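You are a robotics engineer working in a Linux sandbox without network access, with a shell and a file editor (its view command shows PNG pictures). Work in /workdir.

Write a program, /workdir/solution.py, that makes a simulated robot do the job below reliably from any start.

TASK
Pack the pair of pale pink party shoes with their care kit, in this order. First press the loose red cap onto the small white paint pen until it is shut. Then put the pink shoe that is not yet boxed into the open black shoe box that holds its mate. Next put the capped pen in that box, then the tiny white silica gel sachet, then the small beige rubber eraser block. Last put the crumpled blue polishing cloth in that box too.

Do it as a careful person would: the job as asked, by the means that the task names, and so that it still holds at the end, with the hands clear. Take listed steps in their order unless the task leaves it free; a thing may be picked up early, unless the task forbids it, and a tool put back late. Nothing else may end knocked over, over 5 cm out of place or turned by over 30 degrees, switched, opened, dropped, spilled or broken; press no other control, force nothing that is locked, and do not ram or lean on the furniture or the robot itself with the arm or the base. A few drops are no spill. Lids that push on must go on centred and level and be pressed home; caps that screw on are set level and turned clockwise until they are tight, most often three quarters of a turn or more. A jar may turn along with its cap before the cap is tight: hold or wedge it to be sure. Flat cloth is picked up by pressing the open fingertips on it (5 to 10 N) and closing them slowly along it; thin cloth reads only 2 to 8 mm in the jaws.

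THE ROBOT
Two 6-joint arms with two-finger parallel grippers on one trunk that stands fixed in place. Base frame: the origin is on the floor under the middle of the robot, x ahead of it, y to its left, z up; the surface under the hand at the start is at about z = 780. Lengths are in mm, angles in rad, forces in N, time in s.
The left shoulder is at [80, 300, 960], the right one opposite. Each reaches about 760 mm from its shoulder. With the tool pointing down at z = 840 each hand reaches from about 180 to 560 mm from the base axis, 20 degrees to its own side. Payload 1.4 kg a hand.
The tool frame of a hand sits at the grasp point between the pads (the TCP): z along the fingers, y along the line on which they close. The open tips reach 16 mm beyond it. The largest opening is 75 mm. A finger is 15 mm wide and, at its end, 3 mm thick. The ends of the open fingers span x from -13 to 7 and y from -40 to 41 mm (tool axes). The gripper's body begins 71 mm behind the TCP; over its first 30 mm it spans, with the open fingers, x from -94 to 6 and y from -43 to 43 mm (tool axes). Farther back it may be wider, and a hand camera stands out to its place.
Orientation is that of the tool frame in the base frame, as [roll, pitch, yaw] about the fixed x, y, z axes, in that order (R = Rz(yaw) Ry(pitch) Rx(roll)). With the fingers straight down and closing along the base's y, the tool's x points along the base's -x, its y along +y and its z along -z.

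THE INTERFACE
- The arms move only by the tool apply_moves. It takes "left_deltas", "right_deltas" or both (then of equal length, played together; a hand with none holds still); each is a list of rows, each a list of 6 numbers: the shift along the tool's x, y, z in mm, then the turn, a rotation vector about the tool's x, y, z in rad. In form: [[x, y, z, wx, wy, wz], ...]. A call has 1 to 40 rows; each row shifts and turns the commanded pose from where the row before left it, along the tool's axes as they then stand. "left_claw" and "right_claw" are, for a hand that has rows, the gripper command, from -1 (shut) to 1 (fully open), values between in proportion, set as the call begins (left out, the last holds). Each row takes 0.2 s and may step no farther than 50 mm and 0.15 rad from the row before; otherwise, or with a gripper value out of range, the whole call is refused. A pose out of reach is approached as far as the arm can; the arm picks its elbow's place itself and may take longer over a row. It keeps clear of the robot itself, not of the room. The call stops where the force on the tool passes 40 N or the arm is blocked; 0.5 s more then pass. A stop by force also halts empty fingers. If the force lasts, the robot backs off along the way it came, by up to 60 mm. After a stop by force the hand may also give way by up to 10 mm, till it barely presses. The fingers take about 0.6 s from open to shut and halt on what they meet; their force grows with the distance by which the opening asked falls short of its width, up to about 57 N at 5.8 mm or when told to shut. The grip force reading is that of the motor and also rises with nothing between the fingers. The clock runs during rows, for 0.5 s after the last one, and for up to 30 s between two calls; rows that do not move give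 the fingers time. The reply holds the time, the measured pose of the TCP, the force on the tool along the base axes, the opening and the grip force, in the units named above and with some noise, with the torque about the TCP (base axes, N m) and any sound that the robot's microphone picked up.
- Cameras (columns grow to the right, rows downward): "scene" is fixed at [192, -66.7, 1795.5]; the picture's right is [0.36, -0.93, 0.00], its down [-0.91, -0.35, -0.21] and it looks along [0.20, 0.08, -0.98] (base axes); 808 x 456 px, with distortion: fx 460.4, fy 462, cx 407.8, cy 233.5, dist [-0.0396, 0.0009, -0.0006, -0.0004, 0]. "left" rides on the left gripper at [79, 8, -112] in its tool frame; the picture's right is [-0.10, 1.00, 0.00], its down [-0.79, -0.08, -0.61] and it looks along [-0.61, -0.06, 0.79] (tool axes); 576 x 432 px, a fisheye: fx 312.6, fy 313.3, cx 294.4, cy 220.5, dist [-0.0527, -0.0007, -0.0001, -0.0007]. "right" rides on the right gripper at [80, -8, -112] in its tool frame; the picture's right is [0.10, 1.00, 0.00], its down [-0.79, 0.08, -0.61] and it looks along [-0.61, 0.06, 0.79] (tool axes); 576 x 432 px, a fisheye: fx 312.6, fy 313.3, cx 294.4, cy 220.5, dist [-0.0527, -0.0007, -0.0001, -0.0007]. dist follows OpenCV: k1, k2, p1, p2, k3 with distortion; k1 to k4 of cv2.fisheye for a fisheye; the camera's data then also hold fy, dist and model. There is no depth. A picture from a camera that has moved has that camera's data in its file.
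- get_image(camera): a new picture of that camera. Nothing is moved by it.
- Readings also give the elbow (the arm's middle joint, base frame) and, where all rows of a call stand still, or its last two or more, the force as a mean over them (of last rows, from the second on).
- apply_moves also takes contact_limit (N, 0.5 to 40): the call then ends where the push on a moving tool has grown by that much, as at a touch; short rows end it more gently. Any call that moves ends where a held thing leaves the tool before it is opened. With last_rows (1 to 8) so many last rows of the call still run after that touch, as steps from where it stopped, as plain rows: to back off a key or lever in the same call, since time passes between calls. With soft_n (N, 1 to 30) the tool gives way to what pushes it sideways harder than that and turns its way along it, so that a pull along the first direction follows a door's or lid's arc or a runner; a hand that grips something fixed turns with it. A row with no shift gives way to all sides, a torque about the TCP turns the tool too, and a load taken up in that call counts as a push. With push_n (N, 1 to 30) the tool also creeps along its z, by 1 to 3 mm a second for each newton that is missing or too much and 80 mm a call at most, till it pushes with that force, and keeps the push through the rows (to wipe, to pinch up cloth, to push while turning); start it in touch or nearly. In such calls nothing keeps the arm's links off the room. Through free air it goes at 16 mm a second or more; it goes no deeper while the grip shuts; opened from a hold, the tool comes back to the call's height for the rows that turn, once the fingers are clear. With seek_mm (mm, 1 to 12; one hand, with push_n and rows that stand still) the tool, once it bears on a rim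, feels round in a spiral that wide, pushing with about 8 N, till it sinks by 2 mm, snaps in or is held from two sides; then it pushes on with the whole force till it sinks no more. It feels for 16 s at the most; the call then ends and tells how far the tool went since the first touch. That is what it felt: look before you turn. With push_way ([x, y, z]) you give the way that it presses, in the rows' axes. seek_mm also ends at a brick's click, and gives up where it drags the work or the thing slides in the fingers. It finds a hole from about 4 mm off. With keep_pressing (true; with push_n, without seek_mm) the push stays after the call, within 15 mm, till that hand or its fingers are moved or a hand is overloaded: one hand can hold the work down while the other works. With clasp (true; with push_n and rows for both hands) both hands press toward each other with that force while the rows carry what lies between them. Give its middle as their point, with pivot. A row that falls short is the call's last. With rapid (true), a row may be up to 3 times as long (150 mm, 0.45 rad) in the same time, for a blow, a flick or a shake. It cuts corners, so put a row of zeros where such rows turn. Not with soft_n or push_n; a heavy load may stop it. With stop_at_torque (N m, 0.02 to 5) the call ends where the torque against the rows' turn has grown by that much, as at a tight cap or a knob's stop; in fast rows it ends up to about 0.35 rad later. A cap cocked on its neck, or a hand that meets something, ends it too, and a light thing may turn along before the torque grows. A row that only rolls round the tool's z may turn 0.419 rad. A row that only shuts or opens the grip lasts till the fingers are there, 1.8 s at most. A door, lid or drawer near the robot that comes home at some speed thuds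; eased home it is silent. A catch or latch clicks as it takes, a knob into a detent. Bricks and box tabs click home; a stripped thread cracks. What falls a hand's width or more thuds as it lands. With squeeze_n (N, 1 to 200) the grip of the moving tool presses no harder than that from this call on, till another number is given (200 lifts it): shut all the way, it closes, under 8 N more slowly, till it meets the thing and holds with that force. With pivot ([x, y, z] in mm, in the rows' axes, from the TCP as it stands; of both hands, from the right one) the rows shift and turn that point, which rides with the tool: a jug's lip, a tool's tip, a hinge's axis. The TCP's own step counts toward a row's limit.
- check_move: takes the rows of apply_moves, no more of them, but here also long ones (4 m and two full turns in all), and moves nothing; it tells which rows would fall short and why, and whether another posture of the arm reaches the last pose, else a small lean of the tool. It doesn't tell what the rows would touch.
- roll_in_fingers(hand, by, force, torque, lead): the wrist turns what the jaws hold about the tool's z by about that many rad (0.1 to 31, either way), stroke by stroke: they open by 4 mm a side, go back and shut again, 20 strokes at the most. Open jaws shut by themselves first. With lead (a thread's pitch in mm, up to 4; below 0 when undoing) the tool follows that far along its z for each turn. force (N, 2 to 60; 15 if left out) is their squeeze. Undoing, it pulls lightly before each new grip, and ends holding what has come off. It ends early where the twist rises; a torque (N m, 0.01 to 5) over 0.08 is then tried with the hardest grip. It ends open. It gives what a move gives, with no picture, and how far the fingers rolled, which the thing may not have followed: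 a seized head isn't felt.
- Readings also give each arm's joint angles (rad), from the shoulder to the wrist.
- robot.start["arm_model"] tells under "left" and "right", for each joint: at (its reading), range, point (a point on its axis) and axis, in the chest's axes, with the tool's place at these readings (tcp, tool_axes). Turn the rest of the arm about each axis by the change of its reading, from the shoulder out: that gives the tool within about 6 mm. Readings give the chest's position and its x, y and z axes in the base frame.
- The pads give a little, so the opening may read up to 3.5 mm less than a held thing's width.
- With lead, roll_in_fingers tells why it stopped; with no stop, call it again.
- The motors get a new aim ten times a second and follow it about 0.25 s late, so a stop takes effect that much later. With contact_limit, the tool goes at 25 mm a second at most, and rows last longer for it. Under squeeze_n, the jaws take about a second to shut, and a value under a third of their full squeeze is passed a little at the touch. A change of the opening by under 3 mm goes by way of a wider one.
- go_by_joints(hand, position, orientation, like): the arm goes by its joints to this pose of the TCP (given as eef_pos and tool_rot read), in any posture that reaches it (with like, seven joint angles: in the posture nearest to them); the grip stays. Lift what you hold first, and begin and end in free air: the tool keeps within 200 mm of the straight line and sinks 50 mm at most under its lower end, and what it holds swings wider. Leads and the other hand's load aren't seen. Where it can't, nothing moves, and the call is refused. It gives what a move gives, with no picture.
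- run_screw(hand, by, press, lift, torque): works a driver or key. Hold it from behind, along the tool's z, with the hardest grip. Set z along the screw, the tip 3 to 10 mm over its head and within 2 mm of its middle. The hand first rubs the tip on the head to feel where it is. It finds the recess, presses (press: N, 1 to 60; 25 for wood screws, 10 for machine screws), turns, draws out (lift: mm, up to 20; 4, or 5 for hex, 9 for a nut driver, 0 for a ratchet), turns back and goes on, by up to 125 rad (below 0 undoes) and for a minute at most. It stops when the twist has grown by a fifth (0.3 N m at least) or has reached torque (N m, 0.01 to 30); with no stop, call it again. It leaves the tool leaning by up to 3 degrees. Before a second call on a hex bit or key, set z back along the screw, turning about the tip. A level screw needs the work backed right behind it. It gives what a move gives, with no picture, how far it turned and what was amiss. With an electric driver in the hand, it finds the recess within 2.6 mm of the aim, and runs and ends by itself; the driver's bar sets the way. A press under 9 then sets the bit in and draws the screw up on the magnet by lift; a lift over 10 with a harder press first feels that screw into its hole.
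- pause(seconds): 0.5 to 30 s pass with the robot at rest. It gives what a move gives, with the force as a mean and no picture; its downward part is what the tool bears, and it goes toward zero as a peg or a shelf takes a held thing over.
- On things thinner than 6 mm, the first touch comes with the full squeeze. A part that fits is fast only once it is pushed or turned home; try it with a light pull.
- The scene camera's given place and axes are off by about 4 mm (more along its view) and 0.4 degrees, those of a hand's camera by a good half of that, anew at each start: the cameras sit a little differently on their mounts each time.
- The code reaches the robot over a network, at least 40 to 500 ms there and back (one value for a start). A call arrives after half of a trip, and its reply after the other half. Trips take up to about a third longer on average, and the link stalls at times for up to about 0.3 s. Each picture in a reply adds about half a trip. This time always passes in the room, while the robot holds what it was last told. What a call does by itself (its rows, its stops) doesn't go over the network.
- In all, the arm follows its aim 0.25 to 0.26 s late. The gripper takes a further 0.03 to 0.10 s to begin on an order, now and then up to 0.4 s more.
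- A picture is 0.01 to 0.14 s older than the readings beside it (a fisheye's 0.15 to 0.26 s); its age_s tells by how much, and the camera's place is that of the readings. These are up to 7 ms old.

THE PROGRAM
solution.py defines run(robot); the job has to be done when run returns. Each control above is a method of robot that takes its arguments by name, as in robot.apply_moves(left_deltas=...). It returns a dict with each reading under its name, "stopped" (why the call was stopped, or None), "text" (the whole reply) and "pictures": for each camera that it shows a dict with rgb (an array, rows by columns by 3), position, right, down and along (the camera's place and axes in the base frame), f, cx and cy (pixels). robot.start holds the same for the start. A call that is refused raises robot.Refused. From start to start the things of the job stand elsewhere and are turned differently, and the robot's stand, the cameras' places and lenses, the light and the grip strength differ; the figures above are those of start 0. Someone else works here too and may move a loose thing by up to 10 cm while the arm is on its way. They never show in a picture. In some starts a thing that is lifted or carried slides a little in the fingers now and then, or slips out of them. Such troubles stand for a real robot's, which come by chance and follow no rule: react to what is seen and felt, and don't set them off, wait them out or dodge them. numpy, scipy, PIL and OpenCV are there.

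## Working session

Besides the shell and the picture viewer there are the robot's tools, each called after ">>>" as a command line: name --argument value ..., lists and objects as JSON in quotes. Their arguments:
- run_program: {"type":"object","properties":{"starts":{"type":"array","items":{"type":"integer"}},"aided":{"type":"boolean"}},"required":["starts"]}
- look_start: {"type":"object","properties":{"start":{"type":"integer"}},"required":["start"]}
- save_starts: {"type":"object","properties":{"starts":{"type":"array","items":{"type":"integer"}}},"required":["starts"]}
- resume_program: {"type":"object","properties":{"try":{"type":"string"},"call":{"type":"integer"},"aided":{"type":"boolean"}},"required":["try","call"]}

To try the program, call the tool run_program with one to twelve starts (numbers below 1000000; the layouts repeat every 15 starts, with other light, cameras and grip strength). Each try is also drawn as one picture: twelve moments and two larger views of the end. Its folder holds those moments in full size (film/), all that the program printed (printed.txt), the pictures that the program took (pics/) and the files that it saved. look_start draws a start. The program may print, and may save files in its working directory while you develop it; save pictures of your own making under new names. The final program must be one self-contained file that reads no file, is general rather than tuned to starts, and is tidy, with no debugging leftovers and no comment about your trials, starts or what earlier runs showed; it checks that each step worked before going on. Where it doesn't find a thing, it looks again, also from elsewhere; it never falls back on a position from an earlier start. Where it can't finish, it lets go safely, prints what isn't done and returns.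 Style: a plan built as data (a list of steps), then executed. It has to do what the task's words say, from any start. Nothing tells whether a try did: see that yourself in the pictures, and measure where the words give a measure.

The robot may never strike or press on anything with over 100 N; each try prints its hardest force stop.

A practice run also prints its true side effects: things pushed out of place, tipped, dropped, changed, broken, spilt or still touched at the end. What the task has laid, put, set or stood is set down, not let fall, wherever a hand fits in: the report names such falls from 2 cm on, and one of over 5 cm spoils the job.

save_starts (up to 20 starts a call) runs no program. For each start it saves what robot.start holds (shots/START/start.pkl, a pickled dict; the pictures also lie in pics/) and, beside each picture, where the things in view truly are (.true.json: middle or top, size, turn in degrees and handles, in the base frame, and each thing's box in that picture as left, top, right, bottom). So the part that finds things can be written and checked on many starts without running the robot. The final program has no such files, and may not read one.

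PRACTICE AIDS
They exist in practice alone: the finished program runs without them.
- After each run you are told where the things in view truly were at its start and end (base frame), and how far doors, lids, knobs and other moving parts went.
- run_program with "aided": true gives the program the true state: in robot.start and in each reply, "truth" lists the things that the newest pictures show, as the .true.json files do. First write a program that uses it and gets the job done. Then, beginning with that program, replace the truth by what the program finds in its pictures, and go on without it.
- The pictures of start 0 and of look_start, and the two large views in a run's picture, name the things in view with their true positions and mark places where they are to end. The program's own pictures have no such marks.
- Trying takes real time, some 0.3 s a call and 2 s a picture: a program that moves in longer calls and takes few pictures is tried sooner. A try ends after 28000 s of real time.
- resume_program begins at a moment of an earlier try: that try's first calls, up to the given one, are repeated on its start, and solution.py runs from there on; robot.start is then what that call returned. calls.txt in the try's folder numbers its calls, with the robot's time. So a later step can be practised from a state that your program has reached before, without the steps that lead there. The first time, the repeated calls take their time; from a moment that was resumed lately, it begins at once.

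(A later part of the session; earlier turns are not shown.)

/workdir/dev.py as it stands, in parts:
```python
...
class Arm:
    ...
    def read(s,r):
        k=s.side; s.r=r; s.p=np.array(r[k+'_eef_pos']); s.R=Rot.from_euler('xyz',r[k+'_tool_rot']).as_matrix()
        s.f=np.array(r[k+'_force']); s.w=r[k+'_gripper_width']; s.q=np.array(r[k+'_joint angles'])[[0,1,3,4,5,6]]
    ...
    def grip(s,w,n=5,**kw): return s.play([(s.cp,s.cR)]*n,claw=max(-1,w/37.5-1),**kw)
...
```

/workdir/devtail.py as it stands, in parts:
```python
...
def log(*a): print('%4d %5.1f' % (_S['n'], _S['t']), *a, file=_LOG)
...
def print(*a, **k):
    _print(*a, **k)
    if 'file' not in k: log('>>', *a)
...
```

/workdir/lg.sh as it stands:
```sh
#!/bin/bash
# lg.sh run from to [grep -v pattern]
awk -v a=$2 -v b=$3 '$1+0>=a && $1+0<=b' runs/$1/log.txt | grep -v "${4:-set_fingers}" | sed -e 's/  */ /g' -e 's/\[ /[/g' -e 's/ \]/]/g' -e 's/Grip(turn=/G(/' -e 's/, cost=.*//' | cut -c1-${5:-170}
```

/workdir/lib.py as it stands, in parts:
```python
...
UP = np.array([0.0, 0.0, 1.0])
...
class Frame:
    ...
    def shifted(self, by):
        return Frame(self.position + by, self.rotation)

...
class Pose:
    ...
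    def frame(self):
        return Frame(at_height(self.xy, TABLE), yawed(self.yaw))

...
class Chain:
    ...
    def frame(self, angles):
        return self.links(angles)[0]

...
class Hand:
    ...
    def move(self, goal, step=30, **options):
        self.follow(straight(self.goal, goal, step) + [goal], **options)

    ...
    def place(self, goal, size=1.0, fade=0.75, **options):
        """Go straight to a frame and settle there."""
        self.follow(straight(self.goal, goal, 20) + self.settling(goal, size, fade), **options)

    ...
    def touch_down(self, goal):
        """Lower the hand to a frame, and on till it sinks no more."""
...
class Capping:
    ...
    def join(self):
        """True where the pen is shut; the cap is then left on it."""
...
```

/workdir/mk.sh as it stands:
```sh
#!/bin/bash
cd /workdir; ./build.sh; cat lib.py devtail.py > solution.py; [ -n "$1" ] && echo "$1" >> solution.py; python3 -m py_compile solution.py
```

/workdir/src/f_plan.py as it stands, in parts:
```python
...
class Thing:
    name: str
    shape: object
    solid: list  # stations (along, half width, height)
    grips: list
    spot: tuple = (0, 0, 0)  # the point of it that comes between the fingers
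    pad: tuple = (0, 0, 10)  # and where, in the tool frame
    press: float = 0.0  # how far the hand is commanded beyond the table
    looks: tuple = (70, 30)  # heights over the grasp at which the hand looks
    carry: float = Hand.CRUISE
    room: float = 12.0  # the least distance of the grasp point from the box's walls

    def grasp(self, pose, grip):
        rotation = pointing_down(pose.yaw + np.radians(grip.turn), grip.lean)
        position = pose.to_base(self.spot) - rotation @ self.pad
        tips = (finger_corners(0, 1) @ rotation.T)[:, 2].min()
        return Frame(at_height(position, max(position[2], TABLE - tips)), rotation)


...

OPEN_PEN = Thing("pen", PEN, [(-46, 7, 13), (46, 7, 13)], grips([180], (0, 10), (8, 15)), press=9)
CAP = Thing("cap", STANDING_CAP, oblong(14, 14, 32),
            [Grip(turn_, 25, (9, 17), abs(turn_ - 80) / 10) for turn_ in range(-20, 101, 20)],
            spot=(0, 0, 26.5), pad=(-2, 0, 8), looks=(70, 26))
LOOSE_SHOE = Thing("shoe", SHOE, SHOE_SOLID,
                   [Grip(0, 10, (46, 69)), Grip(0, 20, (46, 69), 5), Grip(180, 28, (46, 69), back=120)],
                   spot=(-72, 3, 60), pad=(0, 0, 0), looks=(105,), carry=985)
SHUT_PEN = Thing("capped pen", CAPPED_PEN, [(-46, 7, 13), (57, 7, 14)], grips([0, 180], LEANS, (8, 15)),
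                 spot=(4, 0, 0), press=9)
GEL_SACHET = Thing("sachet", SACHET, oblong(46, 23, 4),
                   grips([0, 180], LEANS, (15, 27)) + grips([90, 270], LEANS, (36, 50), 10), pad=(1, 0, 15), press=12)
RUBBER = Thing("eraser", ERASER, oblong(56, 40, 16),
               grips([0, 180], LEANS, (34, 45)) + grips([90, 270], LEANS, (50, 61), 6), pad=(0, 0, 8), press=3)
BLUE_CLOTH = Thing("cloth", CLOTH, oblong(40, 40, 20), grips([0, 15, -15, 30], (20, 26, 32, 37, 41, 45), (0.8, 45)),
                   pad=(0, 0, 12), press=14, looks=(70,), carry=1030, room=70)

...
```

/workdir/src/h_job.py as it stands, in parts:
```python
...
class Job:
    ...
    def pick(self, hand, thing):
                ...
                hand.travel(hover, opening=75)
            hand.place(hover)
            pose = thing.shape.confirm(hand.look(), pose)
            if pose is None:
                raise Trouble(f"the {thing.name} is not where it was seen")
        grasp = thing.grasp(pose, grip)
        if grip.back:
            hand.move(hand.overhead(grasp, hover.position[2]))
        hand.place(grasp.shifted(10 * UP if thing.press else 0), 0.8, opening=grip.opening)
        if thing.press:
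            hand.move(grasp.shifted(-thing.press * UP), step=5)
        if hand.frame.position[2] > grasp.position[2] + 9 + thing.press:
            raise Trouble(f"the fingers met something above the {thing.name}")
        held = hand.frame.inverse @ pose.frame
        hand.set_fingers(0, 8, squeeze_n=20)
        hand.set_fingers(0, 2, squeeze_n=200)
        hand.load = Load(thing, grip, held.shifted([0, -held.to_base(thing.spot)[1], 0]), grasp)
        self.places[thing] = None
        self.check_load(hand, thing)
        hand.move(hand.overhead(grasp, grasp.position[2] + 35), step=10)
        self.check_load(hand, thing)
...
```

```bash
cd /workdir; ./lg.sh 021_start27 7 30 | cut -c1-150 | head -36; grep "T cap" runs/021_start27/log.txt | tail -3; echo; ./lg.sh 021_start32 160 176 | cut -c1-190 | grep -v "T cloth"
```

```text
 7 12.7 survey (408 -52 -2d s0.98) ['(-4 -32 -8d s0.00)'] {'pen': '(348 145 -178d s0.68)', 'cap': '(312 128 0d s0.94)', 'shoe': '(368 -212 -12d s0.59)
 7 12.7 choose_grip cap right G(100, lean=25, width=(9, 17)
 8 19.7 travel r [343.5 -215.8 956.1] lag [-4.6 -0.7 1.1] [0.2 0.3 -0.1] w 75.0
 9 19.7 calibrate r True [334.8 -214.2 956.] [-8.7 1.6 -0.1] [1.7 -0.1 -1.9]
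 10 26.7 T mate [403 -95 838 -97 0] 
 10 26.7 travel r [315.2 123.7 889.3] lag [2.8 0.6 6.3] [0.4 -0.4 -0.7] w 75.0
 11 29.4 place r [312.4 123.2 884.6] lag [-0. 0.1 1.6] [0.1 -0.2 -0.1] w 75.0
 12 29.4 confirm (312 128 0d s0.94) -> (291 146 0d s0.91)
 13 33.3 place r [291.7 140.4 837.5] lag [-0.2 -0.4 -1.5] [-0.3 0.2 -0.2] w 75.0
 14 33.3 confirm (291 146 0d s0.91) -> (292 145 0d s0.87)
 15 36.8 place r [293. 142.8 818.1] lag [0.1 2.7 5.1] [0.4 -0.3 0.1] w 41.0
 18 44.1 T cap [308 116 817 -89 3] 
 18 44.1 move r [292.4 138.1 838.5] lag [-0.5 -2. -9.5] [-0.8 0.4 -0.1] w 10.4
 19 46.4 T cap [410 39 787 94 90] 
 19 46.4 !! apply_moves stopped in row 7 (right hand): the held thing left the tool; the commanded pose is now the measured one ['heard: thud', 'stopp
 19 46.4 >> press the cap onto the pen: a move was stopped: stopped in row 7 (right hand): the held thing left the tool; the commanded pose is now the
 22 51.3 move r [309.8 111.3 960.1] lag [-1.5 1. 0.3] [0. 0. 0.2] w 12.0
 23 56.9 travel r [283.7 -397.7 1009.8] lag [3.7 2.3 -0.2] [-0. 0.4 0.8] w 12.0
 25 59.3 move l [283.6 400.2 1008.1] lag [3.6 0.2 -1.9] [0.2 0.4 -0.2] w 75.0
 26 59.3 survey (408 -52 -2d s0.99) ['(-2 -32 -8d s0.00)'] {'pen': '(346 146 -177d s0.76)', 'cap': None, 'shoe': '(368 -213 -12d s0.59)', 'sachet': '(
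 27 66.7 travel l [347. 124. 997.7] lag [2.4 0.8 -2.3] [-0.2 0.5 -0.1] w 75.0
 29 71.8 travel l [283.9 400.6 1007.1] lag [3.9 0.6 -2.9] [0.1 0.8 -0.] w 75.0
 30 75.5 travel l [290.5 212. 996.8] lag [4.3 0. -3.2] [-0.1 1. 0.] w 75.0
   4   8.1       T cap [310 121 796 -90   0] 
  18  44.1       T cap [308 116 817 -89   3] 
  19  46.4       T cap [410  39 787  94  90] 

 161 351.6 move r [683.6 -238.2 814.7] lag [-5.2 0.8 -16.7] [-0.2 1.7 0.1] w 2.3
 162 355.6 travel r [376.1 -229.5 1028.6] lag [0.9 -1.4 -1.4] [-0.4 0. 0.4] w 2.3
 163 355.6 calibrate r True [375.3 -227.8 1028.4] [1.7 -12.9 0.7] [2.6 -1. -3.]
 163 355.6 choose_spot [69.5 -13. 75.6] [31. 37. 0.]
 164 359.4 travel r [527.5 -77.8 1033.7] lag [-1.4 -2.1 3.7] [-0.1 0.1 -1.2] w 2.3
 165 359.4 calibrate r True [527.1 -80.9 1028.2] [1.3 -16. -4.8] [2.7 -0.7 -3.]
 166 363.0 place r [528.4 -76.3 907.2] lag [-0.5 -0.6 -1.8] [-0.3 0.3 -0.5] w 2.3
 167 365.6 place r [530. -75.7 876.7] lag [1.1 -0. 3.1] [-0.1 -0.2 -0.4] w 2.3
 168 367.3 T pen [457 -80 807 -18 82] 
 168 367.3 move r [531. -75.3 860.1] lag [2.1 0.4 7.5] [0.1 -0.7 -0.5] w 2.3
 169 368.5 move r [531.2 -75.6 854.7] lag [2.3 0.1 8.1] [0.4 -0.7 -0.4] w 2.3
 170 369.7 move r [530.3 -75.2 848.1] lag [1.4 0.5 7.5] [0.4 -0.3 -0.3] w 2.3
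 171 370.9 move r [531.4 -74.6 841.4] lag [2.5 1.1 6.8] [0.5 -0.2 -0.2] w 2.3
 172 372.1 move r [531.5 -74.7 837.1] lag [2.6 1. 8.5] [0.8 -0.4 -0.2] w 2.3
 172 372.1 touch_down above goal -18.5
 172 372.1 release cloth [536.9 -71.9 811.4]
 174 375.9 T sachet [485 -15 806 -13 73] 
 174 375.9 move r [526.1 -78. 870.4] lag [-2.8 -2.3 -11.3] [-0. 1.3 -0.3] w 37.4
 175 380.0 travel r [281.8 -400.2 1008.5] lag [1.8 -0.2 -1.5] [-0.1 0.2 0.5] w 37.4
 176 380.0 survey (460 -60 -2d s0.96) ['(13 39 0d s0.00)', '(-1 -41 -2d s0.00)'] {'capped pen': None, 'sachet': None, 'eraser': None, 'cloth': None}
 176 380.0 >> Done: put the cloth into the box
```

```bash
cd /workdir && ./lg.sh 021_start32 134 161 | cut -c1-150 | grep -v "survey"; for s in 22 23 24 25 26 28 29 30 31 32 36; do echo -n "$s: "; grep -E " (slide_on|press) " runs/021_start$s/log.txt | grep -v ">>" | awk '{printf "%s %s; ", $3, $4}'; grep -E " bear " runs/021_start$s/log.txt | sed 's/.*F//' | tr -d '[]' | awk '{if($1>m)m=$1; if($2>m)m=$2} END{printf " Fmax %s ", m}'; grep -c " sink False" runs/021_start$s/log.txt; done
```

```text
 134 290.2 calibrate l True [459.4 -56.1 943.9] [2.4 9.3 -8.2] [2.4 -1. -0.]
 135 293.0 T eraser [467 -71 900 80 13] 
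 135 293.0 place l [463.8 -69. 911.9] lag [-1.9 0.5 2.9] [-0.1 -0.1 -0.1] w 39.0
 136 295.8 T eraser [463 -67 842 80 12] 
 136 295.8 place l [460.5 -66.1 854.1] lag [-5.2 3.4 -9.8] [0.6 1. 0.] w 39.0
 137 297.6 T eraser [465 -70 833 80 12] 
 137 297.6 move l [462.6 -69.1 844.8] lag [-3.1 0.4 1.9] [-0. 0.4 -0.] w 39.0
 138 298.8 move l [463.8 -70.4 842.9] lag [-1.9 -0.9 6.] [-0.4 0. -0.] w 39.0
 138 298.8 touch_down above goal -3.0
 138 298.8 release eraser [469.2 -72.4 821.5]
 139 300.5 T pen [457 -80 807 -15 82] 
 139 300.5 T eraser [465 -74 824 83 12] 
 139 300.5 T cap [456 -40 813 -176 82] 
 140 302.7 move l [462.5 -69.4 884.9] lag [-3.2 0.1 -2.] [0.2 0.3 -0.2] w 49.1
 141 310.3 travel l [281.3 399.3 1010.4] lag [1.3 -0.7 0.4] [0.1 0. -0.6] w 49.1
 142 310.3 >> Done: put the eraser into the box
 142 310.3 choose_grip cloth right G(-15, lean=37, width=(0.8, 45)
 143 317.0 travel r [687. -237. 864.3] lag [-2. 0.1 -2.1] [-0.1 0.1 0.1] w 74.9
 144 319.4 place r [688.7 -237.2 867.] lag [-0.3 -0.1 0.6] [-0.1 -0.1 0.] w 74.9
 146 321.1 !! apply_moves stopped in row 6 (right hand): the force on the tool passed its limit at 40 N (the readings are from after the stop); the co
 146 321.1 >> put the cloth into the box: a move was stopped: stopped in row 6 (right hand): the force on the tool passed its limit at 40 N (the readi
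 149 326.6 move r [663.8 -238.7 933.2] lag [-0.9 0.5 -11.8] [-0.1 1.4 0.3] w 74.5
 150 330.4 travel r [281.2 -399.8 1010.6] lag [1.2 0.2 0.6] [-0.5 0.7 -0.1] w 74.5
 152 332.1 move l [281.3 399. 1010.] lag [1.3 -1. 0.] [-0.2 0. -0.7] w 61.2
 153 332.1 choose_grip cloth right G(0, lean=37, width=(0.8, 45)
 154 338.8 travel r [690.8 -237.3 879.] lag [2. 1.7 12.6] [0.2 -0.8 0.3] w 74.5
 155 341.4 place r [688. -238.3 864.3] lag [-0.8 0.7 -2.1] [-0.1 0.1 0.1] w 74.5
 157 344.5 place r [689.4 -238.8 808.] lag [0.6 0.2 1.6] [-0.2 -0.3 0.] w 68.6
 158 346.3 move r [689.9 -239.1 805.7] lag [1.1 -0.1 23.3] [-0.1 -0.4 0.1] w 68.6
 159 348.8 T cloth [754 -208 789 0 0] ([[817, -198, 798], [750, -131, 803], [672, -239, 784], [786, -243, 781]], 810.0)
 161 351.6 T cloth [736 -211 791 0 0] ([[777, -138, 787], [728, -142, 803], [659, -225, 794], [779, -245, 784]], 809.0)
 161 351.6 move r [683.6 -238.2 814.7] lag [-5.2 0.8 -16.7] [-0.2 1.7 0.1] w 2.3
22: slide_on True; press True;  Fmax 25.5 0
23: slide_on True; press True;  Fmax 14.2 0
24: slide_on True; press True;  Fmax 23.4 0
25: slide_on True; press True;  Fmax 15.5 0
26: slide_on True; press True;  Fmax 14.8 0
28: slide_on True; press True;  Fmax 15.6 0
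29: slide_on True; press True;  Fmax 14.3 0
30: slide_on True; press True;  Fmax 15.3 0
31: slide_on True; press True;  Fmax 26.7 0
32: slide_on True; press True;  Fmax 14. 0
36: slide_on True; press True;  Fmax 15.1 0
```

```bash
cd /workdir && cat > t15.py <<'E'
import glob,re,collections
D=collections.defaultdict(list)
for f in sorted(glob.glob('runs/02[01]_*/log.txt')):
    if 'start21' in f: continue
    L=[re.sub(r' +',' ',l).replace('[ ','[') for l in open(f) if ' T ' not in l]; th=None
    for i,l in enumerate(L):
        if 'choose_grip' in l: th=l.split('choose_grip ')[1].split(' G')[0]; done=False
        if th and not done and 'set_fingers' in l:
            done=True; m=re.findall(r'\[([^\]]*)\]',L[i-1])
            if len(m)>=2 and ('move' in L[i-1] or 'place' in L[i-1]): D[th].append('%.0f/%.0f'%(float(m[0].split()[2]),float(m[1].split()[2])))
for k,v in D.items(): print(k,' '.join(v))
E
python3 t15.py
```

```text
cap right 817/4 813/-0 814/1 815/2 813/0 816/3 810/-2 816/3 813/-0 815/2 820/7 814/1 816/4 815/2 815/2 814/2 816/3 818/5 815/2 816/3 815/2 812/-1 813/0 814/1
pen left 797/10 795/8 795/8 795/8 795/8 795/8 796/9 795/8 796/9 796/9 794/7 794/7 795/8 795/8 796/9 796/8 795/8 795/8 796/9 796/9 795/8 800/13
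shoe right 840/-0 841/1 839/-1 839/-1 839/-1 841/1 839/-1 841/1 839/-1 841/1 843/3 840/-0 840/-0 841/1 838/-2 839/-1 841/1 840/0 839/-1 839/-1 839/-1 842/2
capped pen left 797/9 799/11 800/12 798/10 797/9 796/8 796/8 799/11 795/7 800/12 798/10 798/10 799/11 799/11 797/9 799/11 799/11 797/9 797/9 796/8 799/11 796/8
sachet left 794/9 794/9 795/10 797/12 795/10 797/12 792/7 799/14 799/14 795/10 795/10 794/9 792/7 794/8 798/13 793/8 797/12 793/8 796/11 796/11 792/7 796/11
eraser left 804/10 800/6 808/14 802/7 800/6 797/4 801/7 804/10 802/9 801/7 803/9 799/5 798/4 801/7 799/5 802/8 801/6 801/7 801/7 802/8 806/12
cloth right 803/21 799/16 800/17 801/18 800/17 799/16 793/11 804/22 795/12 793/10 799/16 798/15 796/13 799/16 801/18 797/14 813/30 800/18 797/14 797/15 806/23 804/22
```

```bash
cd /workdir && cp -r src src_v2 && python3 - <<'E'
def sub(f,a,b,n=1):
    s=open(f).read(); assert s.count(a)==n,(f,a,s.count(a)); open(f,'w').write(s.replace(a,b))
sub('src/f_plan.py',"    press: float = 0.0  # how far the hand is commanded beyond the table\n","    flat: bool = True  # the fingertips go down till they touch the table\n")
sub('src/f_plan.py',"(8, 15)), press=9)","(8, 15)))")
sub('src/f_plan.py',"pad=(-2, 0, 8), looks","pad=(-2, 0, 8), flat=False, looks")
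sub('src/f_plan.py',"pad=(0, 0, 0), looks","pad=(0, 0, 0), flat=False, looks")
sub('src/f_plan.py',"spot=(4, 0, 0), press=9)","spot=(4, 0, 0))")
sub('src/f_plan.py',", press=12)",")")
sub('src/f_plan.py',", press=3)",")")
sub('src/f_plan.py'," press=14,","")
sub('src/h_job.py','''        hand.place(grasp.shifted(10 * UP if thing.press else 0), 0.8, opening=grip.opening)
        if thing.press:
            hand.move(grasp.shifted(-thing.press * UP), step=5)
        if hand.frame.position[2] > grasp.position[2] + 9 + thing.press:
''','''        hand.place(grasp.shifted(12 * UP if thing.flat else 0), 0.8, opening=grip.opening)
        if thing.flat:
            hand.touch_down(grasp.shifted(3 * UP))
        if hand.frame.position[2] > grasp.position[2] + (20 if thing.flat else 9):
''')
E
./mk.sh && python3 mock.py 1 2>&1 | tail -2
```

```text
       spot [ -3.  -13.   67.9] [50.2 32.   0. ] 0.1s
  time 301 calls 133 pics 31 cpu 26
```

>>> run_program --starts '[33,34,35,37,38,39,40,41,42,43,44,47]' --aided true

```text
start 33: the program ran to its end; ended at 411 s after 190 calls; force stops 0; side effects: none; picture: runs/022_start33/film.png
truly, at the start (base frame, mm): paint pen middle [345.0, 138.0, 786.0], turned -88.0 degrees; right party shoe middle [340.0, -239.0, 834.0], turned 89.0 degrees; open shoe box top [411.0, -57.0, 783.0], turned -92.0 degrees; silica gel sachet middle [571.0, 179.0, 781.0], turned -51.0 degrees; crepe eraser middle [521.0, 106.0, 788.0], turned -49.0 degrees; polishing cloth middle [700.0, -207.0, 788.0], its own corners [[702.0, -128.0, 803.0], [617.0, -239.0, 781.0], [664.0, -252.0, 791.0], [763.0, -201.0, 799.0]], 94% lying open; pink right shoe ankle chain middle [384.0, -271.0, 827.0], turned to 0.0 degrees (shut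 -70.0, open 70.0); short end of the ankle strap middle [440.0, -253.0, 866.0]; ankle strap middle [407.0, -218.0, 841.0]; shoe brush middle [372.0, -378.0, 796.0], turned 20.0 degrees; foam half insole middle [503.0, -296.0, 784.0], its own corners [[454.0, -263.0, 784.0], [434.0, -300.0, 784.0], [555.0, -331.0, 784.0], [569.0, -293.0, 784.0]], 100% lying open; worn insole middle [398.0, -413.0, 790.0], its own corners [[316.0, -395.0, 793.0], [298.0, -439.0, 790.0], [489.0, -403.0, 791.0], [494.0, -385.0, 786.0]], 100% lying open; hollow toe form middle [286.0, -238.0, 801.0], turned 89.0 degrees; suede brush middle [464.0, -436.0, 790.0], turned 16.0 degrees; pink left shoe ankle chain middle [355.0, -119.0, 831.0], turned to 0.0 degrees (shut -70.0, open 70.0); ankle strap middle [336.0, -109.0, 847.0]
truly, at the end (base frame, mm): paint pen middle [393.0, -51.0, 815.0], turned 177.0 degrees; right party shoe middle [401.0, -38.0, 841.0], turned 89.0 degrees; open shoe box top [411.0, -58.0, 783.0], turned -92.0 degrees; silica gel sachet middle [307.0, -11.0, 806.0], turned -152.0 degrees; crepe eraser middle [337.0, 0.0, 821.0], turned -81.0 degrees; polishing cloth middle [415.0, -45.0, 826.0], its own corners [[362.0, -49.0, 831.0], [397.0, -105.0, 805.0], [406.0, -66.0, 828.0], [437.0, -4.0, 845.0]], 50% lying open; lid of the front GOLD EU 36 box middle [339.0, 502.0, 938.0], turned -89.0 degrees; shoe box middle [339.0, 502.0, 910.0], turned -89.0 degrees; shoe box lid middle [335.0, 498.0, 850.0], turned -92.0 degrees; shoe box middle [335.0, 498.0, 822.0], turned -92.0 degrees; worn insole middle [398.0, -413.0, 790.0], its own corners [[316.0, -395.0, 793.0], [298.0, -439.0, 790.0], [489.0, -403.0, 791.0], [494.0, -385.0, 786.0]], 100% lying open; shoe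 box lid middle [382.0, -564.0, 850.0], turned -95.0 degrees; shoe brush middle [372.0, -378.0, 796.0], turned 20.0 degrees; shoe box middle [382.0, -564.0, 822.0], turned -95.0 degrees; suede brush middle [464.0, -436.0, 790.0], turned 16.0 degrees; ankle strap middle [329.0, -118.0, 847.0]
truly, parts that move: pink right shoe ankle chain turns from -70 (shut) to 70 (open) degrees: 0 at the start, -70 to 67.9 on the way, 4.1 at the end; pink left shoe ankle chain turns from -70 (shut) to 70 (open) degrees: 0 at the start, 0 to 3.1 on the way, 2.5 at the end
Done: press the cap onto the pen
Done: put the shoe into the box
Done: put the pen into the box
Done: put the sachet into the box
Done: put the eraser into the box
Done: put the cloth into the box

start 34: the program ran to its end; ended at 398 s after 180 calls; force stops 0; side effects: none; picture: runs/022_start34/film.png
truly, at the start (base frame, mm): paint pen middle [345.0, 138.0, 786.0], turned -88.0 degrees; right party shoe middle [379.0, -220.0, 834.0], turned -98.0 degrees; open shoe box top [411.0, -57.0, 783.0], turned -92.0 degrees; silica gel sachet middle [512.0, 283.0, 781.0], turned -104.0 degrees; crepe eraser middle [487.0, 166.0, 788.0], turned -4.0 degrees; polishing cloth middle [700.0, -207.0, 788.0], its own corners [[702.0, -128.0, 803.0], [617.0, -239.0, 781.0], [664.0, -252.0, 791.0], [763.0, -201.0, 799.0]], 94% lying open; shoe brush middle [372.0, -378.0, 796.0], turned 20.0 degrees; hollow toe form middle [432.0, -227.0, 801.0], turned -98.0 degrees; pink right shoe ankle chain middle [338.0, -184.0, 827.0], turned to 0.0 degrees (shut -70.0, open 70.0); foam half insole middle [503.0, -296.0, 784.0], its own corners [[454.0, -263.0, 784.0], [434.0, -300.0, 784.0],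 [555.0, -331.0, 784.0], [569.0, -293.0, 784.0]], 100% lying open; worn insole middle [398.0, -413.0, 790.0], its own corners [[316.0, -395.0, 793.0], [298.0, -439.0, 790.0], [489.0, -403.0, 791.0], [494.0, -385.0, 786.0]], 100% lying open; ankle strap middle [279.0, -230.0, 823.0]; short end of the ankle strap middle [281.0, -194.0, 866.0]; suede brush middle [464.0, -436.0, 790.0], turned 16.0 degrees; pink left shoe ankle chain middle [355.0, -119.0, 831.0], turned to 0.0 degrees (shut -70.0, open 70.0); ankle strap middle [336.0, -109.0, 847.0]
truly, at the end (base frame, mm): paint pen middle [401.0, -56.0, 811.0], turned 172.0 degrees; right party shoe middle [408.0, -20.0, 840.0], turned -91.0 degrees; open shoe box top [411.0, -58.0, 783.0], turned -92.0 degrees; silica gel sachet middle [517.0, -65.0, 786.0], turned -70.0 degrees; crepe eraser middle [520.0, -66.0, 795.0], turned 1.0 degrees; polishing cloth middle [426.0, -24.0, 820.0], its own corners [[383.0, -23.0, 817.0], [392.0, -85.0, 804.0], [425.0, -55.0, 811.0], [445.0, 24.0, 814.0]], 50% lying open; lid of the front GOLD EU 36 box middle [339.0, 502.0, 938.0], turned -89.0 degrees; shoe box middle [339.0, 502.0, 910.0], turned -89.0 degrees; shoe box lid middle [335.0, 498.0, 850.0], turned -92.0 degrees; shoe box middle [335.0, 498.0, 822.0], turned -92.0 degrees; worn insole middle [398.0, -413.0, 790.0], its own corners [[316.0, -395.0, 793.0], [298.0, -439.0, 790.0], [489.0, -403.0, 791.0], [494.0, -385.0, 786.0]], 100% lying open; shoe brush middle [372.0, -378.0, 796.0], turned 20.0 degrees; shoe box lid middle [382.0, -564.0, 850.0], turned -95.0 degrees; shoe box middle [382.0, -564.0, 822.0], turned -95.0 degrees; suede brush middle [464.0, -436.0, 790.0], turned 16.0 degrees; ankle strap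 middle [333.0, -127.0, 846.0]
truly, parts that move: pink right shoe ankle chain turns from -70 (shut) to 70 (open) degrees: 0 at the start, -70 to 0.3 on the way, 0.3 at the end; pink left shoe ankle chain turns from -70 (shut) to 70 (open) degrees: 0 at the start, 0 to 1.3 on the way, 1.3 at the end; lighter button slides from 0 (shut) to 4 (open) mm: -0 at the start, -0 to -0 on the way, -0 at the end
Done: press the cap onto the pen
Done: put the shoe into the box
Done: put the pen into the box
Done: put the sachet into the box
Done: put the eraser into the box
Done: put the cloth into the box

start 35: the program ran to its end; ended at 415 s after 184 calls; force stops 0; side effects: none; picture: runs/022_start35/film.png
truly, at the start (base frame, mm): paint pen middle [345.0, 188.0, 786.0], turned -88.0 degrees; right party shoe middle [350.0, -193.0, 834.0], turned 92.0 degrees; open shoe box top [411.0, -7.0, 783.0], turned -92.0 degrees; silica gel sachet middle [573.0, 326.0, 781.0], turned -2.0 degrees; crepe eraser middle [447.0, 190.0, 788.0], turned 50.0 degrees; polishing cloth middle [700.0, -157.0, 788.0], its own corners [[702.0, -78.0, 803.0], [617.0, -189.0, 781.0], [664.0, -202.0, 791.0], [763.0, -151.0, 799.0]], 94% lying open; shoe brush middle [372.0, -328.0, 796.0], turned 20.0 degrees; pink right shoe ankle chain middle [395.0, -222.0, 827.0], turned to 0.0 degrees (shut -70.0, open 70.0); short end of the ankle strap middle [450.0, -202.0, 865.0]; worn insole middle [398.0, -363.0, 790.0], its own corners [[316.0, -345.0, 793.0], [298.0, -389.0, 790.0], [489.0, -353.0, 791.0], [494.0, -335.0, 786.0]], 100% lying open; ankle strap middle [416.0, -169.0, 841.0]; suede brush middle [464.0, -386.0, 790.0], turned 16.0 degrees; foam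 half insole middle [503.0, -246.0, 784.0], its own corners [[454.0, -213.0, 784.0], [434.0, -250.0, 784.0], [555.0, -281.0, 784.0], [569.0, -243.0, 784.0]], 100% lying open; pen cap middle [310.0, 171.0, 796.0], turned -90.0 degrees; hollow toe form middle [296.0, -195.0, 801.0], turned 92.0 degrees; shoe box lid middle [382.0, -514.0, 850.0], turned -95.0 degrees
truly, at the end (base frame, mm): paint pen middle [398.0, 16.0, 815.0], turned 172.0 degrees; right party shoe middle [405.0, 16.0, 842.0], turned 88.0 degrees; open shoe box top [411.0, -7.0, 783.0], turned -92.0 degrees; silica gel sachet middle [384.0, 21.0, 813.0], turned -81.0 degrees; crepe eraser middle [407.0, -21.0, 828.0], turned -40.0 degrees; polishing cloth middle [355.0, 39.0, 832.0], its own corners [[290.0, 29.0, 811.0], [361.0, -32.0, 829.0], [376.0, 12.0, 834.0], [335.0, 60.0, 844.0]], 52% lying open; lid of the front GOLD EU 36 box middle [339.0, 552.0, 938.0], turned -89.0 degrees; shoe box middle [339.0, 552.0, 910.0], turned -89.0 degrees; shoe box lid middle [382.0, -514.0, 850.0], turned -95.0 degrees; shoe box lid middle [335.0, 548.0, 850.0], turned -92.0 degrees; worn insole middle [398.0, -363.0, 790.0], its own corners [[316.0, -345.0, 793.0], [298.0, -389.0, 790.0], [489.0, -353.0, 791.0], [494.0, -335.0, 786.0]], 100% lying open; shoe box middle [382.0, -514.0, 822.0], turned -95.0 degrees; shoe brush middle [372.0, -328.0, 796.0], turned 20.0 degrees; shoe box middle [335.0, 548.0, 822.0], turned -92.0 degrees; suede brush middle [464.0, -386.0, 790.0], turned 16.0 degrees; foam half insole middle [503.0, -246.0, 784.0], its own corners [[454.0, -213.0, 784.0], [434.0, -250.0, 784.0], [555.0, -281.0, 784.0], [569.0, -243.0, 784.0]], 100% lying open
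truly, parts that move: pink right shoe ankle chain turns from -70 (shut) to 70 (open) degrees: 0 at the start, -70 to 0 on the way, -4.9 at the end; pink left shoe ankle chain turns from -70 (shut) to 70 (open) degrees: 0 at the start, -3.4 to 2.7 on the way, 1.5 at the end; lighter button slides from 0 (shut) to 4 (open) mm: -0 at the start, -0 to -0 on the way, -0 at the end
Done: press the cap onto the pen
Done: put the shoe into the box
Done: put the pen into the box
Done: put the sachet into the box
Done: put the eraser into the box
Done: put the cloth into the box

start 37: the program ran to its end; ended at 391 s after 182 calls; force stops 0; side effects: none; picture: runs/022_start37/film.png
truly, at the start (base frame, mm): paint pen middle [345.0, 138.0, 786.0], turned -88.0 degrees; right party shoe middle [369.0, -230.0, 834.0], turned 82.0 degrees; open shoe box top [411.0, -57.0, 783.0], turned -92.0 degrees; silica gel sachet middle [383.0, 185.0, 781.0], turned 132.0 degrees; crepe eraser middle [478.0, 100.0, 788.0], turned -18.0 degrees; polishing cloth middle [700.0, -207.0, 788.0], its own corners [[702.0, -128.0, 803.0], [617.0, -239.0, 781.0], [664.0, -252.0, 791.0], [763.0, -201.0, 799.0]], 94% lying open; pink right shoe ankle chain middle [410.0, -266.0, 827.0], turned to 0.0 degrees (shut -70.0, open 70.0); short end of the ankle strap middle [467.0, -256.0, 865.0]; ankle strap middle [440.0, -215.0, 840.0]; shoe brush middle [372.0, -378.0, 796.0], turned 20.0 degrees; foam half insole middle [503.0, -296.0, 784.0], its own corners [[454.0, -263.0, 784.0], [434.0, -300.0, 784.0], [555.0, -331.0, 784.0], [569.0, -293.0, 784.0]], 100% lying open; worn insole middle [398.0, -413.0, 790.0], its own corners [[316.0, -395.0, 793.0], [298.0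, -439.0, 790.0], [489.0, -403.0, 791.0], [494.0, -385.0, 786.0]], 100% lying open; hollow toe form middle [316.0, -222.0, 801.0], turned 82.0 degrees; suede brush middle [464.0, -436.0, 790.0], turned 16.0 degrees; pink left shoe ankle chain middle [355.0, -119.0, 831.0], turned to 0.0 degrees (shut -70.0, open 70.0); ankle strap middle [336.0, -109.0, 847.0]
truly, at the end (base frame, mm): paint pen middle [388.0, -57.0, 817.0], turned 160.0 degrees; right party shoe middle [404.0, -35.0, 841.0], turned 95.0 degrees; open shoe box top [411.0, -57.0, 783.0], turned -92.0 degrees; silica gel sachet middle [318.0, -9.0, 808.0], turned 75.0 degrees; crepe eraser middle [398.0, -20.0, 830.0], turned 0.0 degrees; polishing cloth middle [408.0, -56.0, 831.0], its own corners [[345.0, -69.0, 839.0], [420.0, -121.0, 796.0], [414.0, -77.0, 817.0], [411.0, -9.0, 863.0]], 48% lying open; lid of the front GOLD EU 36 box middle [339.0, 502.0, 938.0], turned -89.0 degrees; shoe box middle [339.0, 502.0, 910.0], turned -89.0 degrees; shoe box lid middle [335.0, 498.0, 850.0], turned -92.0 degrees; worn insole middle [398.0, -413.0, 790.0], its own corners [[316.0, -395.0, 793.0], [298.0, -439.0, 790.0], [489.0, -403.0, 791.0], [494.0, -385.0, 786.0]], 100% lying open; shoe box lid middle [382.0, -564.0, 850.0], turned -95.0 degrees; shoe box middle [335.0, 498.0, 822.0], turned -92.0 degrees; shoe brush middle [372.0, -378.0, 796.0], turned 20.0 degrees; shoe box middle [382.0, -564.0, 822.0], turned -95.0 degrees; suede brush middle [464.0, -436.0, 790.0], turned 16.0 degrees; ankle strap middle [335.0, -119.0, 847.0]
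truly, parts that move: pink right shoe ankle chain turns from -70 (shut) to 70 (open) degrees: 0 at the start, -70 to 19.9 on the way, 4.6 at the end; pink left shoe ankle chain turns from -70 (shut) to 70 (open) degrees: 0 at the start, -0.5 to 1.6 on the way, 1.3 at the end
Done: press the cap onto the pen
Done: put the shoe into the box
Done: put the pen into the box
Done: put the sachet into the box
Done: put the eraser into the box
Done: put the cloth into the box

start 38: the program ran to its end; ended at 378 s after 188 calls; force stops 0; side effects: none; picture: runs/022_start38/film.png
truly, at the start (base frame, mm): paint pen middle [345.0, 138.0, 786.0], turned -88.0 degrees; right party shoe middle [398.0, -223.0, 834.0], turned 99.0 degrees; open shoe box top [411.0, -57.0, 783.0], turned -92.0 degrees; silica gel sachet middle [425.0, 220.0, 781.0], turned -134.0 degrees; crepe eraser middle [490.0, 133.0, 788.0], turned -27.0 degrees; polishing cloth middle [700.0, -207.0, 788.0], its own corners [[702.0, -128.0, 803.0], [617.0, -239.0, 781.0], [664.0, -252.0, 791.0], [763.0, -201.0, 799.0]], 94% lying open; pink right shoe ankle chain middle [447.0, -247.0, 827.0], turned to 0.0 degrees (shut -70.0, open 70.0); shoe brush middle [372.0, -378.0, 796.0], turned 20.0 degrees; hollow toe form middle [344.0, -231.0, 801.0], turned 99.0 degrees; short end of the ankle strap middle [499.0, -221.0, 866.0]; ankle strap middle [461.0, -192.0, 841.0]; foam half insole middle [503.0, -296.0, 784.0], its own corners [[454.0, -263.0, 784.0], [434.0, -300.0, 784.0], [555.0, -331.0, 784.0], [569.0, -293.0, 784.0]], 100% lying open; worn insole middle [398.0, -413.0, 790.0], its own corners [[316.0, -395.0, 793.0], [298.0, -439.0, 790.0], [489.0, -403.0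, 791.0], [494.0, -385.0, 786.0]], 100% lying open; suede brush middle [464.0, -436.0, 790.0], turned 16.0 degrees; pink left shoe ankle chain middle [355.0, -119.0, 831.0], turned to 0.0 degrees (shut -70.0, open 70.0); ankle strap middle [336.0, -109.0, 847.0]
truly, at the end (base frame, mm): paint pen middle [404.0, -57.0, 810.0], turned 5.0 degrees; right party shoe middle [411.0, -35.0, 841.0], turned 88.0 degrees; open shoe box top [411.0, -57.0, 783.0], turned -92.0 degrees; silica gel sachet middle [403.0, -24.0, 818.0], turned -120.0 degrees; crepe eraser middle [408.0, -30.0, 827.0], turned -15.0 degrees; polishing cloth middle [409.0, -37.0, 842.0], its own corners [[361.0, -5.0, 852.0], [381.0, -96.0, 816.0], [402.0, -72.0, 851.0], [441.0, 5.0, 857.0]], 56% lying open; lid of the front GOLD EU 36 box middle [339.0, 502.0, 938.0], turned -89.0 degrees; shoe box middle [339.0, 502.0, 910.0], turned -89.0 degrees; shoe box lid middle [335.0, 498.0, 850.0], turned -92.0 degrees; worn insole middle [398.0, -413.0, 790.0], its own corners [[316.0, -395.0, 793.0], [298.0, -439.0, 790.0], [489.0, -403.0, 791.0], [494.0, -385.0, 786.0]], 100% lying open; shoe box lid middle [382.0, -564.0, 850.0], turned -95.0 degrees; shoe brush middle [372.0, -378.0, 796.0], turned 20.0 degrees; shoe box middle [335.0, 498.0, 822.0], turned -92.0 degrees; shoe box middle [382.0, -564.0, 822.0], turned -95.0 degrees; suede brush middle [464.0, -436.0, 790.0], turned 16.0 degrees; foam half insole middle [503.0, -296.0, 784.0], its own corners [[454.0, -263.0, 784.0], [434.0, -300.0, 784.0], [555.0, -331.0, 784.0], [569.0, -293.0, 784.0]], 100% lying open
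truly, parts that move: pink right shoe ankle chain turns from -70 (shut) to 70 (open) degrees: 0 at the start, -70 to 22.2 on the way, 10.4 at the end; pink left shoe ankle chain turns from -70 (shut) to 70 (open) degrees: 0 at the start, 0 to 1.3 on the way, 0.5 at the end
Done: press the cap onto the pen
Done: put the shoe into the box
Done: put the pen into the box
Done: put the sachet into the box
Done: put the eraser into the box
Done: put the cloth into the box

start 39: the program ran to its end; ended at 137 s after 58 calls; force stops 0; side effects: none; picture: runs/022_start39/film.png
truly, at the start (base frame, mm): paint pen middle [345.0, 188.0, 786.0], turned -88.0 degrees; right party shoe middle [344.0, -153.0, 834.0], turned 88.0 degrees; open shoe box top [411.0, -7.0, 783.0], turned -92.0 degrees; silica gel sachet middle [585.0, 283.0, 781.0], turned -39.0 degrees; crepe eraser middle [525.0, 199.0, 788.0], turned -23.0 degrees; polishing cloth middle [700.0, -157.0, 788.0], its own corners [[702.0, -78.0, 803.0], [617.0, -189.0, 781.0], [664.0, -202.0, 791.0], [763.0, -151.0, 799.0]], 94% lying open; shoe brush middle [372.0, -328.0, 796.0], turned 20.0 degrees; worn insole middle [398.0, -363.0, 790.0], its own corners [[316.0, -345.0, 793.0], [298.0, -389.0, 790.0], [489.0, -353.0, 791.0], [494.0, -335.0, 786.0]], 100% lying open; pink right shoe ankle chain middle [388.0, -185.0, 827.0], turned to 0.0 degrees (shut -70.0, open 70.0); short end of the ankle strap middle [445.0, -168.0, 866.0]; suede brush middle [464.0, -386.0, 790.0], turned 16.0 degrees; foam half insole middle [503.0, -246.0, 784.0], its own corners [[454.0, -213.0, 784.0], [434.0, -250.0, 784.0], [555.0, -281.0, 784.0], [569.0, -243.0, 784.0]], 100% lying open;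 ankle strap middle [412.0, -133.0, 841.0]; pen cap middle [310.0, 171.0, 796.0], turned -90.0 degrees; hollow toe form middle [291.0, -151.0, 801.0], turned 88.0 degrees; shoe box lid middle [382.0, -514.0, 850.0], turned -95.0 degrees
truly, at the end (base frame, mm): paint pen middle [339.0, 186.0, 786.0], turned 93.0 degrees; right party shoe middle [344.0, -153.0, 834.0], turned 88.0 degrees; open shoe box top [411.0, -7.0, 783.0], turned -92.0 degrees; silica gel sachet middle [585.0, 283.0, 781.0], turned -39.0 degrees; crepe eraser middle [525.0, 199.0, 788.0], turned -23.0 degrees; polishing cloth middle [700.0, -157.0, 788.0], its own corners [[702.0, -78.0, 803.0], [617.0, -189.0, 781.0], [664.0, -202.0, 791.0], [763.0, -151.0, 799.0]], 94% lying open; lid of the front GOLD EU 36 box middle [339.0, 552.0, 938.0], turned -89.0 degrees; shoe box middle [339.0, 552.0, 910.0], turned -89.0 degrees; shoe box lid middle [382.0, -514.0, 850.0], turned -95.0 degrees; shoe box lid middle [335.0, 548.0, 850.0], turned -92.0 degrees; worn insole middle [398.0, -363.0, 790.0], its own corners [[316.0, -345.0, 793.0], [298.0, -389.0, 790.0], [489.0, -353.0, 791.0], [494.0, -335.0, 786.0]], 100% lying open; shoe box middle [382.0, -514.0, 822.0], turned -95.0 degrees; shoe brush middle [372.0, -328.0, 796.0], turned 20.0 degrees; shoe box middle [335.0, 548.0, 822.0], turned -92.0 degrees; pink right shoe ankle chain middle [388.0, -185.0, 827.0], turned to 0.0 degrees (shut -70.0, open 70.0); suede brush middle [464.0, -386.0, 790.0], turned 16.0 degrees
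truly, parts that move: pink right shoe ankle chain turns from -70 (shut) to 70 (open) degrees: 0 at the start, 0 to 0 on the way, 0 at the end; pink left shoe ankle chain turns from -70 (shut) to 70 (open) degrees: 0 at the start, 0 to 0 on the way, 0 at the end
press the cap onto the pen: the cap is not in the fingers, which read 0.0 mm
press the cap onto the pen: the cap is not where it was seen
press the cap onto the pen: the cap is not where it was seen
press the cap onto the pen: the cap is not where it was seen
press the cap onto the pen: the cap is not where it was seen
Not done: press the cap onto the pen; put the shoe into the box; put the pen into the box; put the sachet into the box; put the eraser into the box; put the cloth into the box

start 40: the program ran to its end; ended at 411 s after 195 calls; force stops 0; side effects: none; picture: runs/022_start40/film.png
truly, at the start (base frame, mm): paint pen middle [345.0, 138.0, 786.0], turned -88.0 degrees; right party shoe middle [407.0, -213.0, 834.0], turned -84.0 degrees; open shoe box top [411.0, -57.0, 783.0], turned -92.0 degrees; silica gel sachet middle [549.0, 229.0, 781.0], turned -67.0 degrees; crepe eraser middle [547.0, 154.0, 788.0], turned 103.0 degrees; polishing cloth middle [700.0, -207.0, 788.0], its own corners [[702.0, -128.0, 803.0], [617.0, -239.0, 781.0], [664.0, -252.0, 791.0], [763.0, -201.0, 799.0]], 94% lying open; ankle strap middle [343.0, -242.0, 841.0]; shoe brush middle [372.0, -378.0, 796.0], turned 20.0 degrees; short end of the ankle strap middle [307.0, -212.0, 866.0]; pink right shoe ankle chain middle [359.0, -187.0, 827.0], turned to 0.0 degrees (shut -70.0, open 70.0); foam half insole middle [503.0, -296.0, 784.0], its own corners [[454.0, -263.0, 784.0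], [434.0, -300.0, 784.0], [555.0, -331.0, 784.0], [569.0, -293.0, 784.0]], 100% lying open; hollow toe form middle [461.0, -207.0, 801.0], turned -84.0 degrees; worn insole middle [398.0, -413.0, 790.0], its own corners [[316.0, -395.0, 793.0], [298.0, -439.0, 790.0], [489.0, -403.0, 791.0], [494.0, -385.0, 786.0]], 100% lying open; suede brush middle [464.0, -436.0, 790.0], turned 16.0 degrees; pink left shoe ankle chain middle [355.0, -119.0, 831.0], turned to 0.0 degrees (shut -70.0, open 70.0); ankle strap middle [336.0, -109.0, 847.0]
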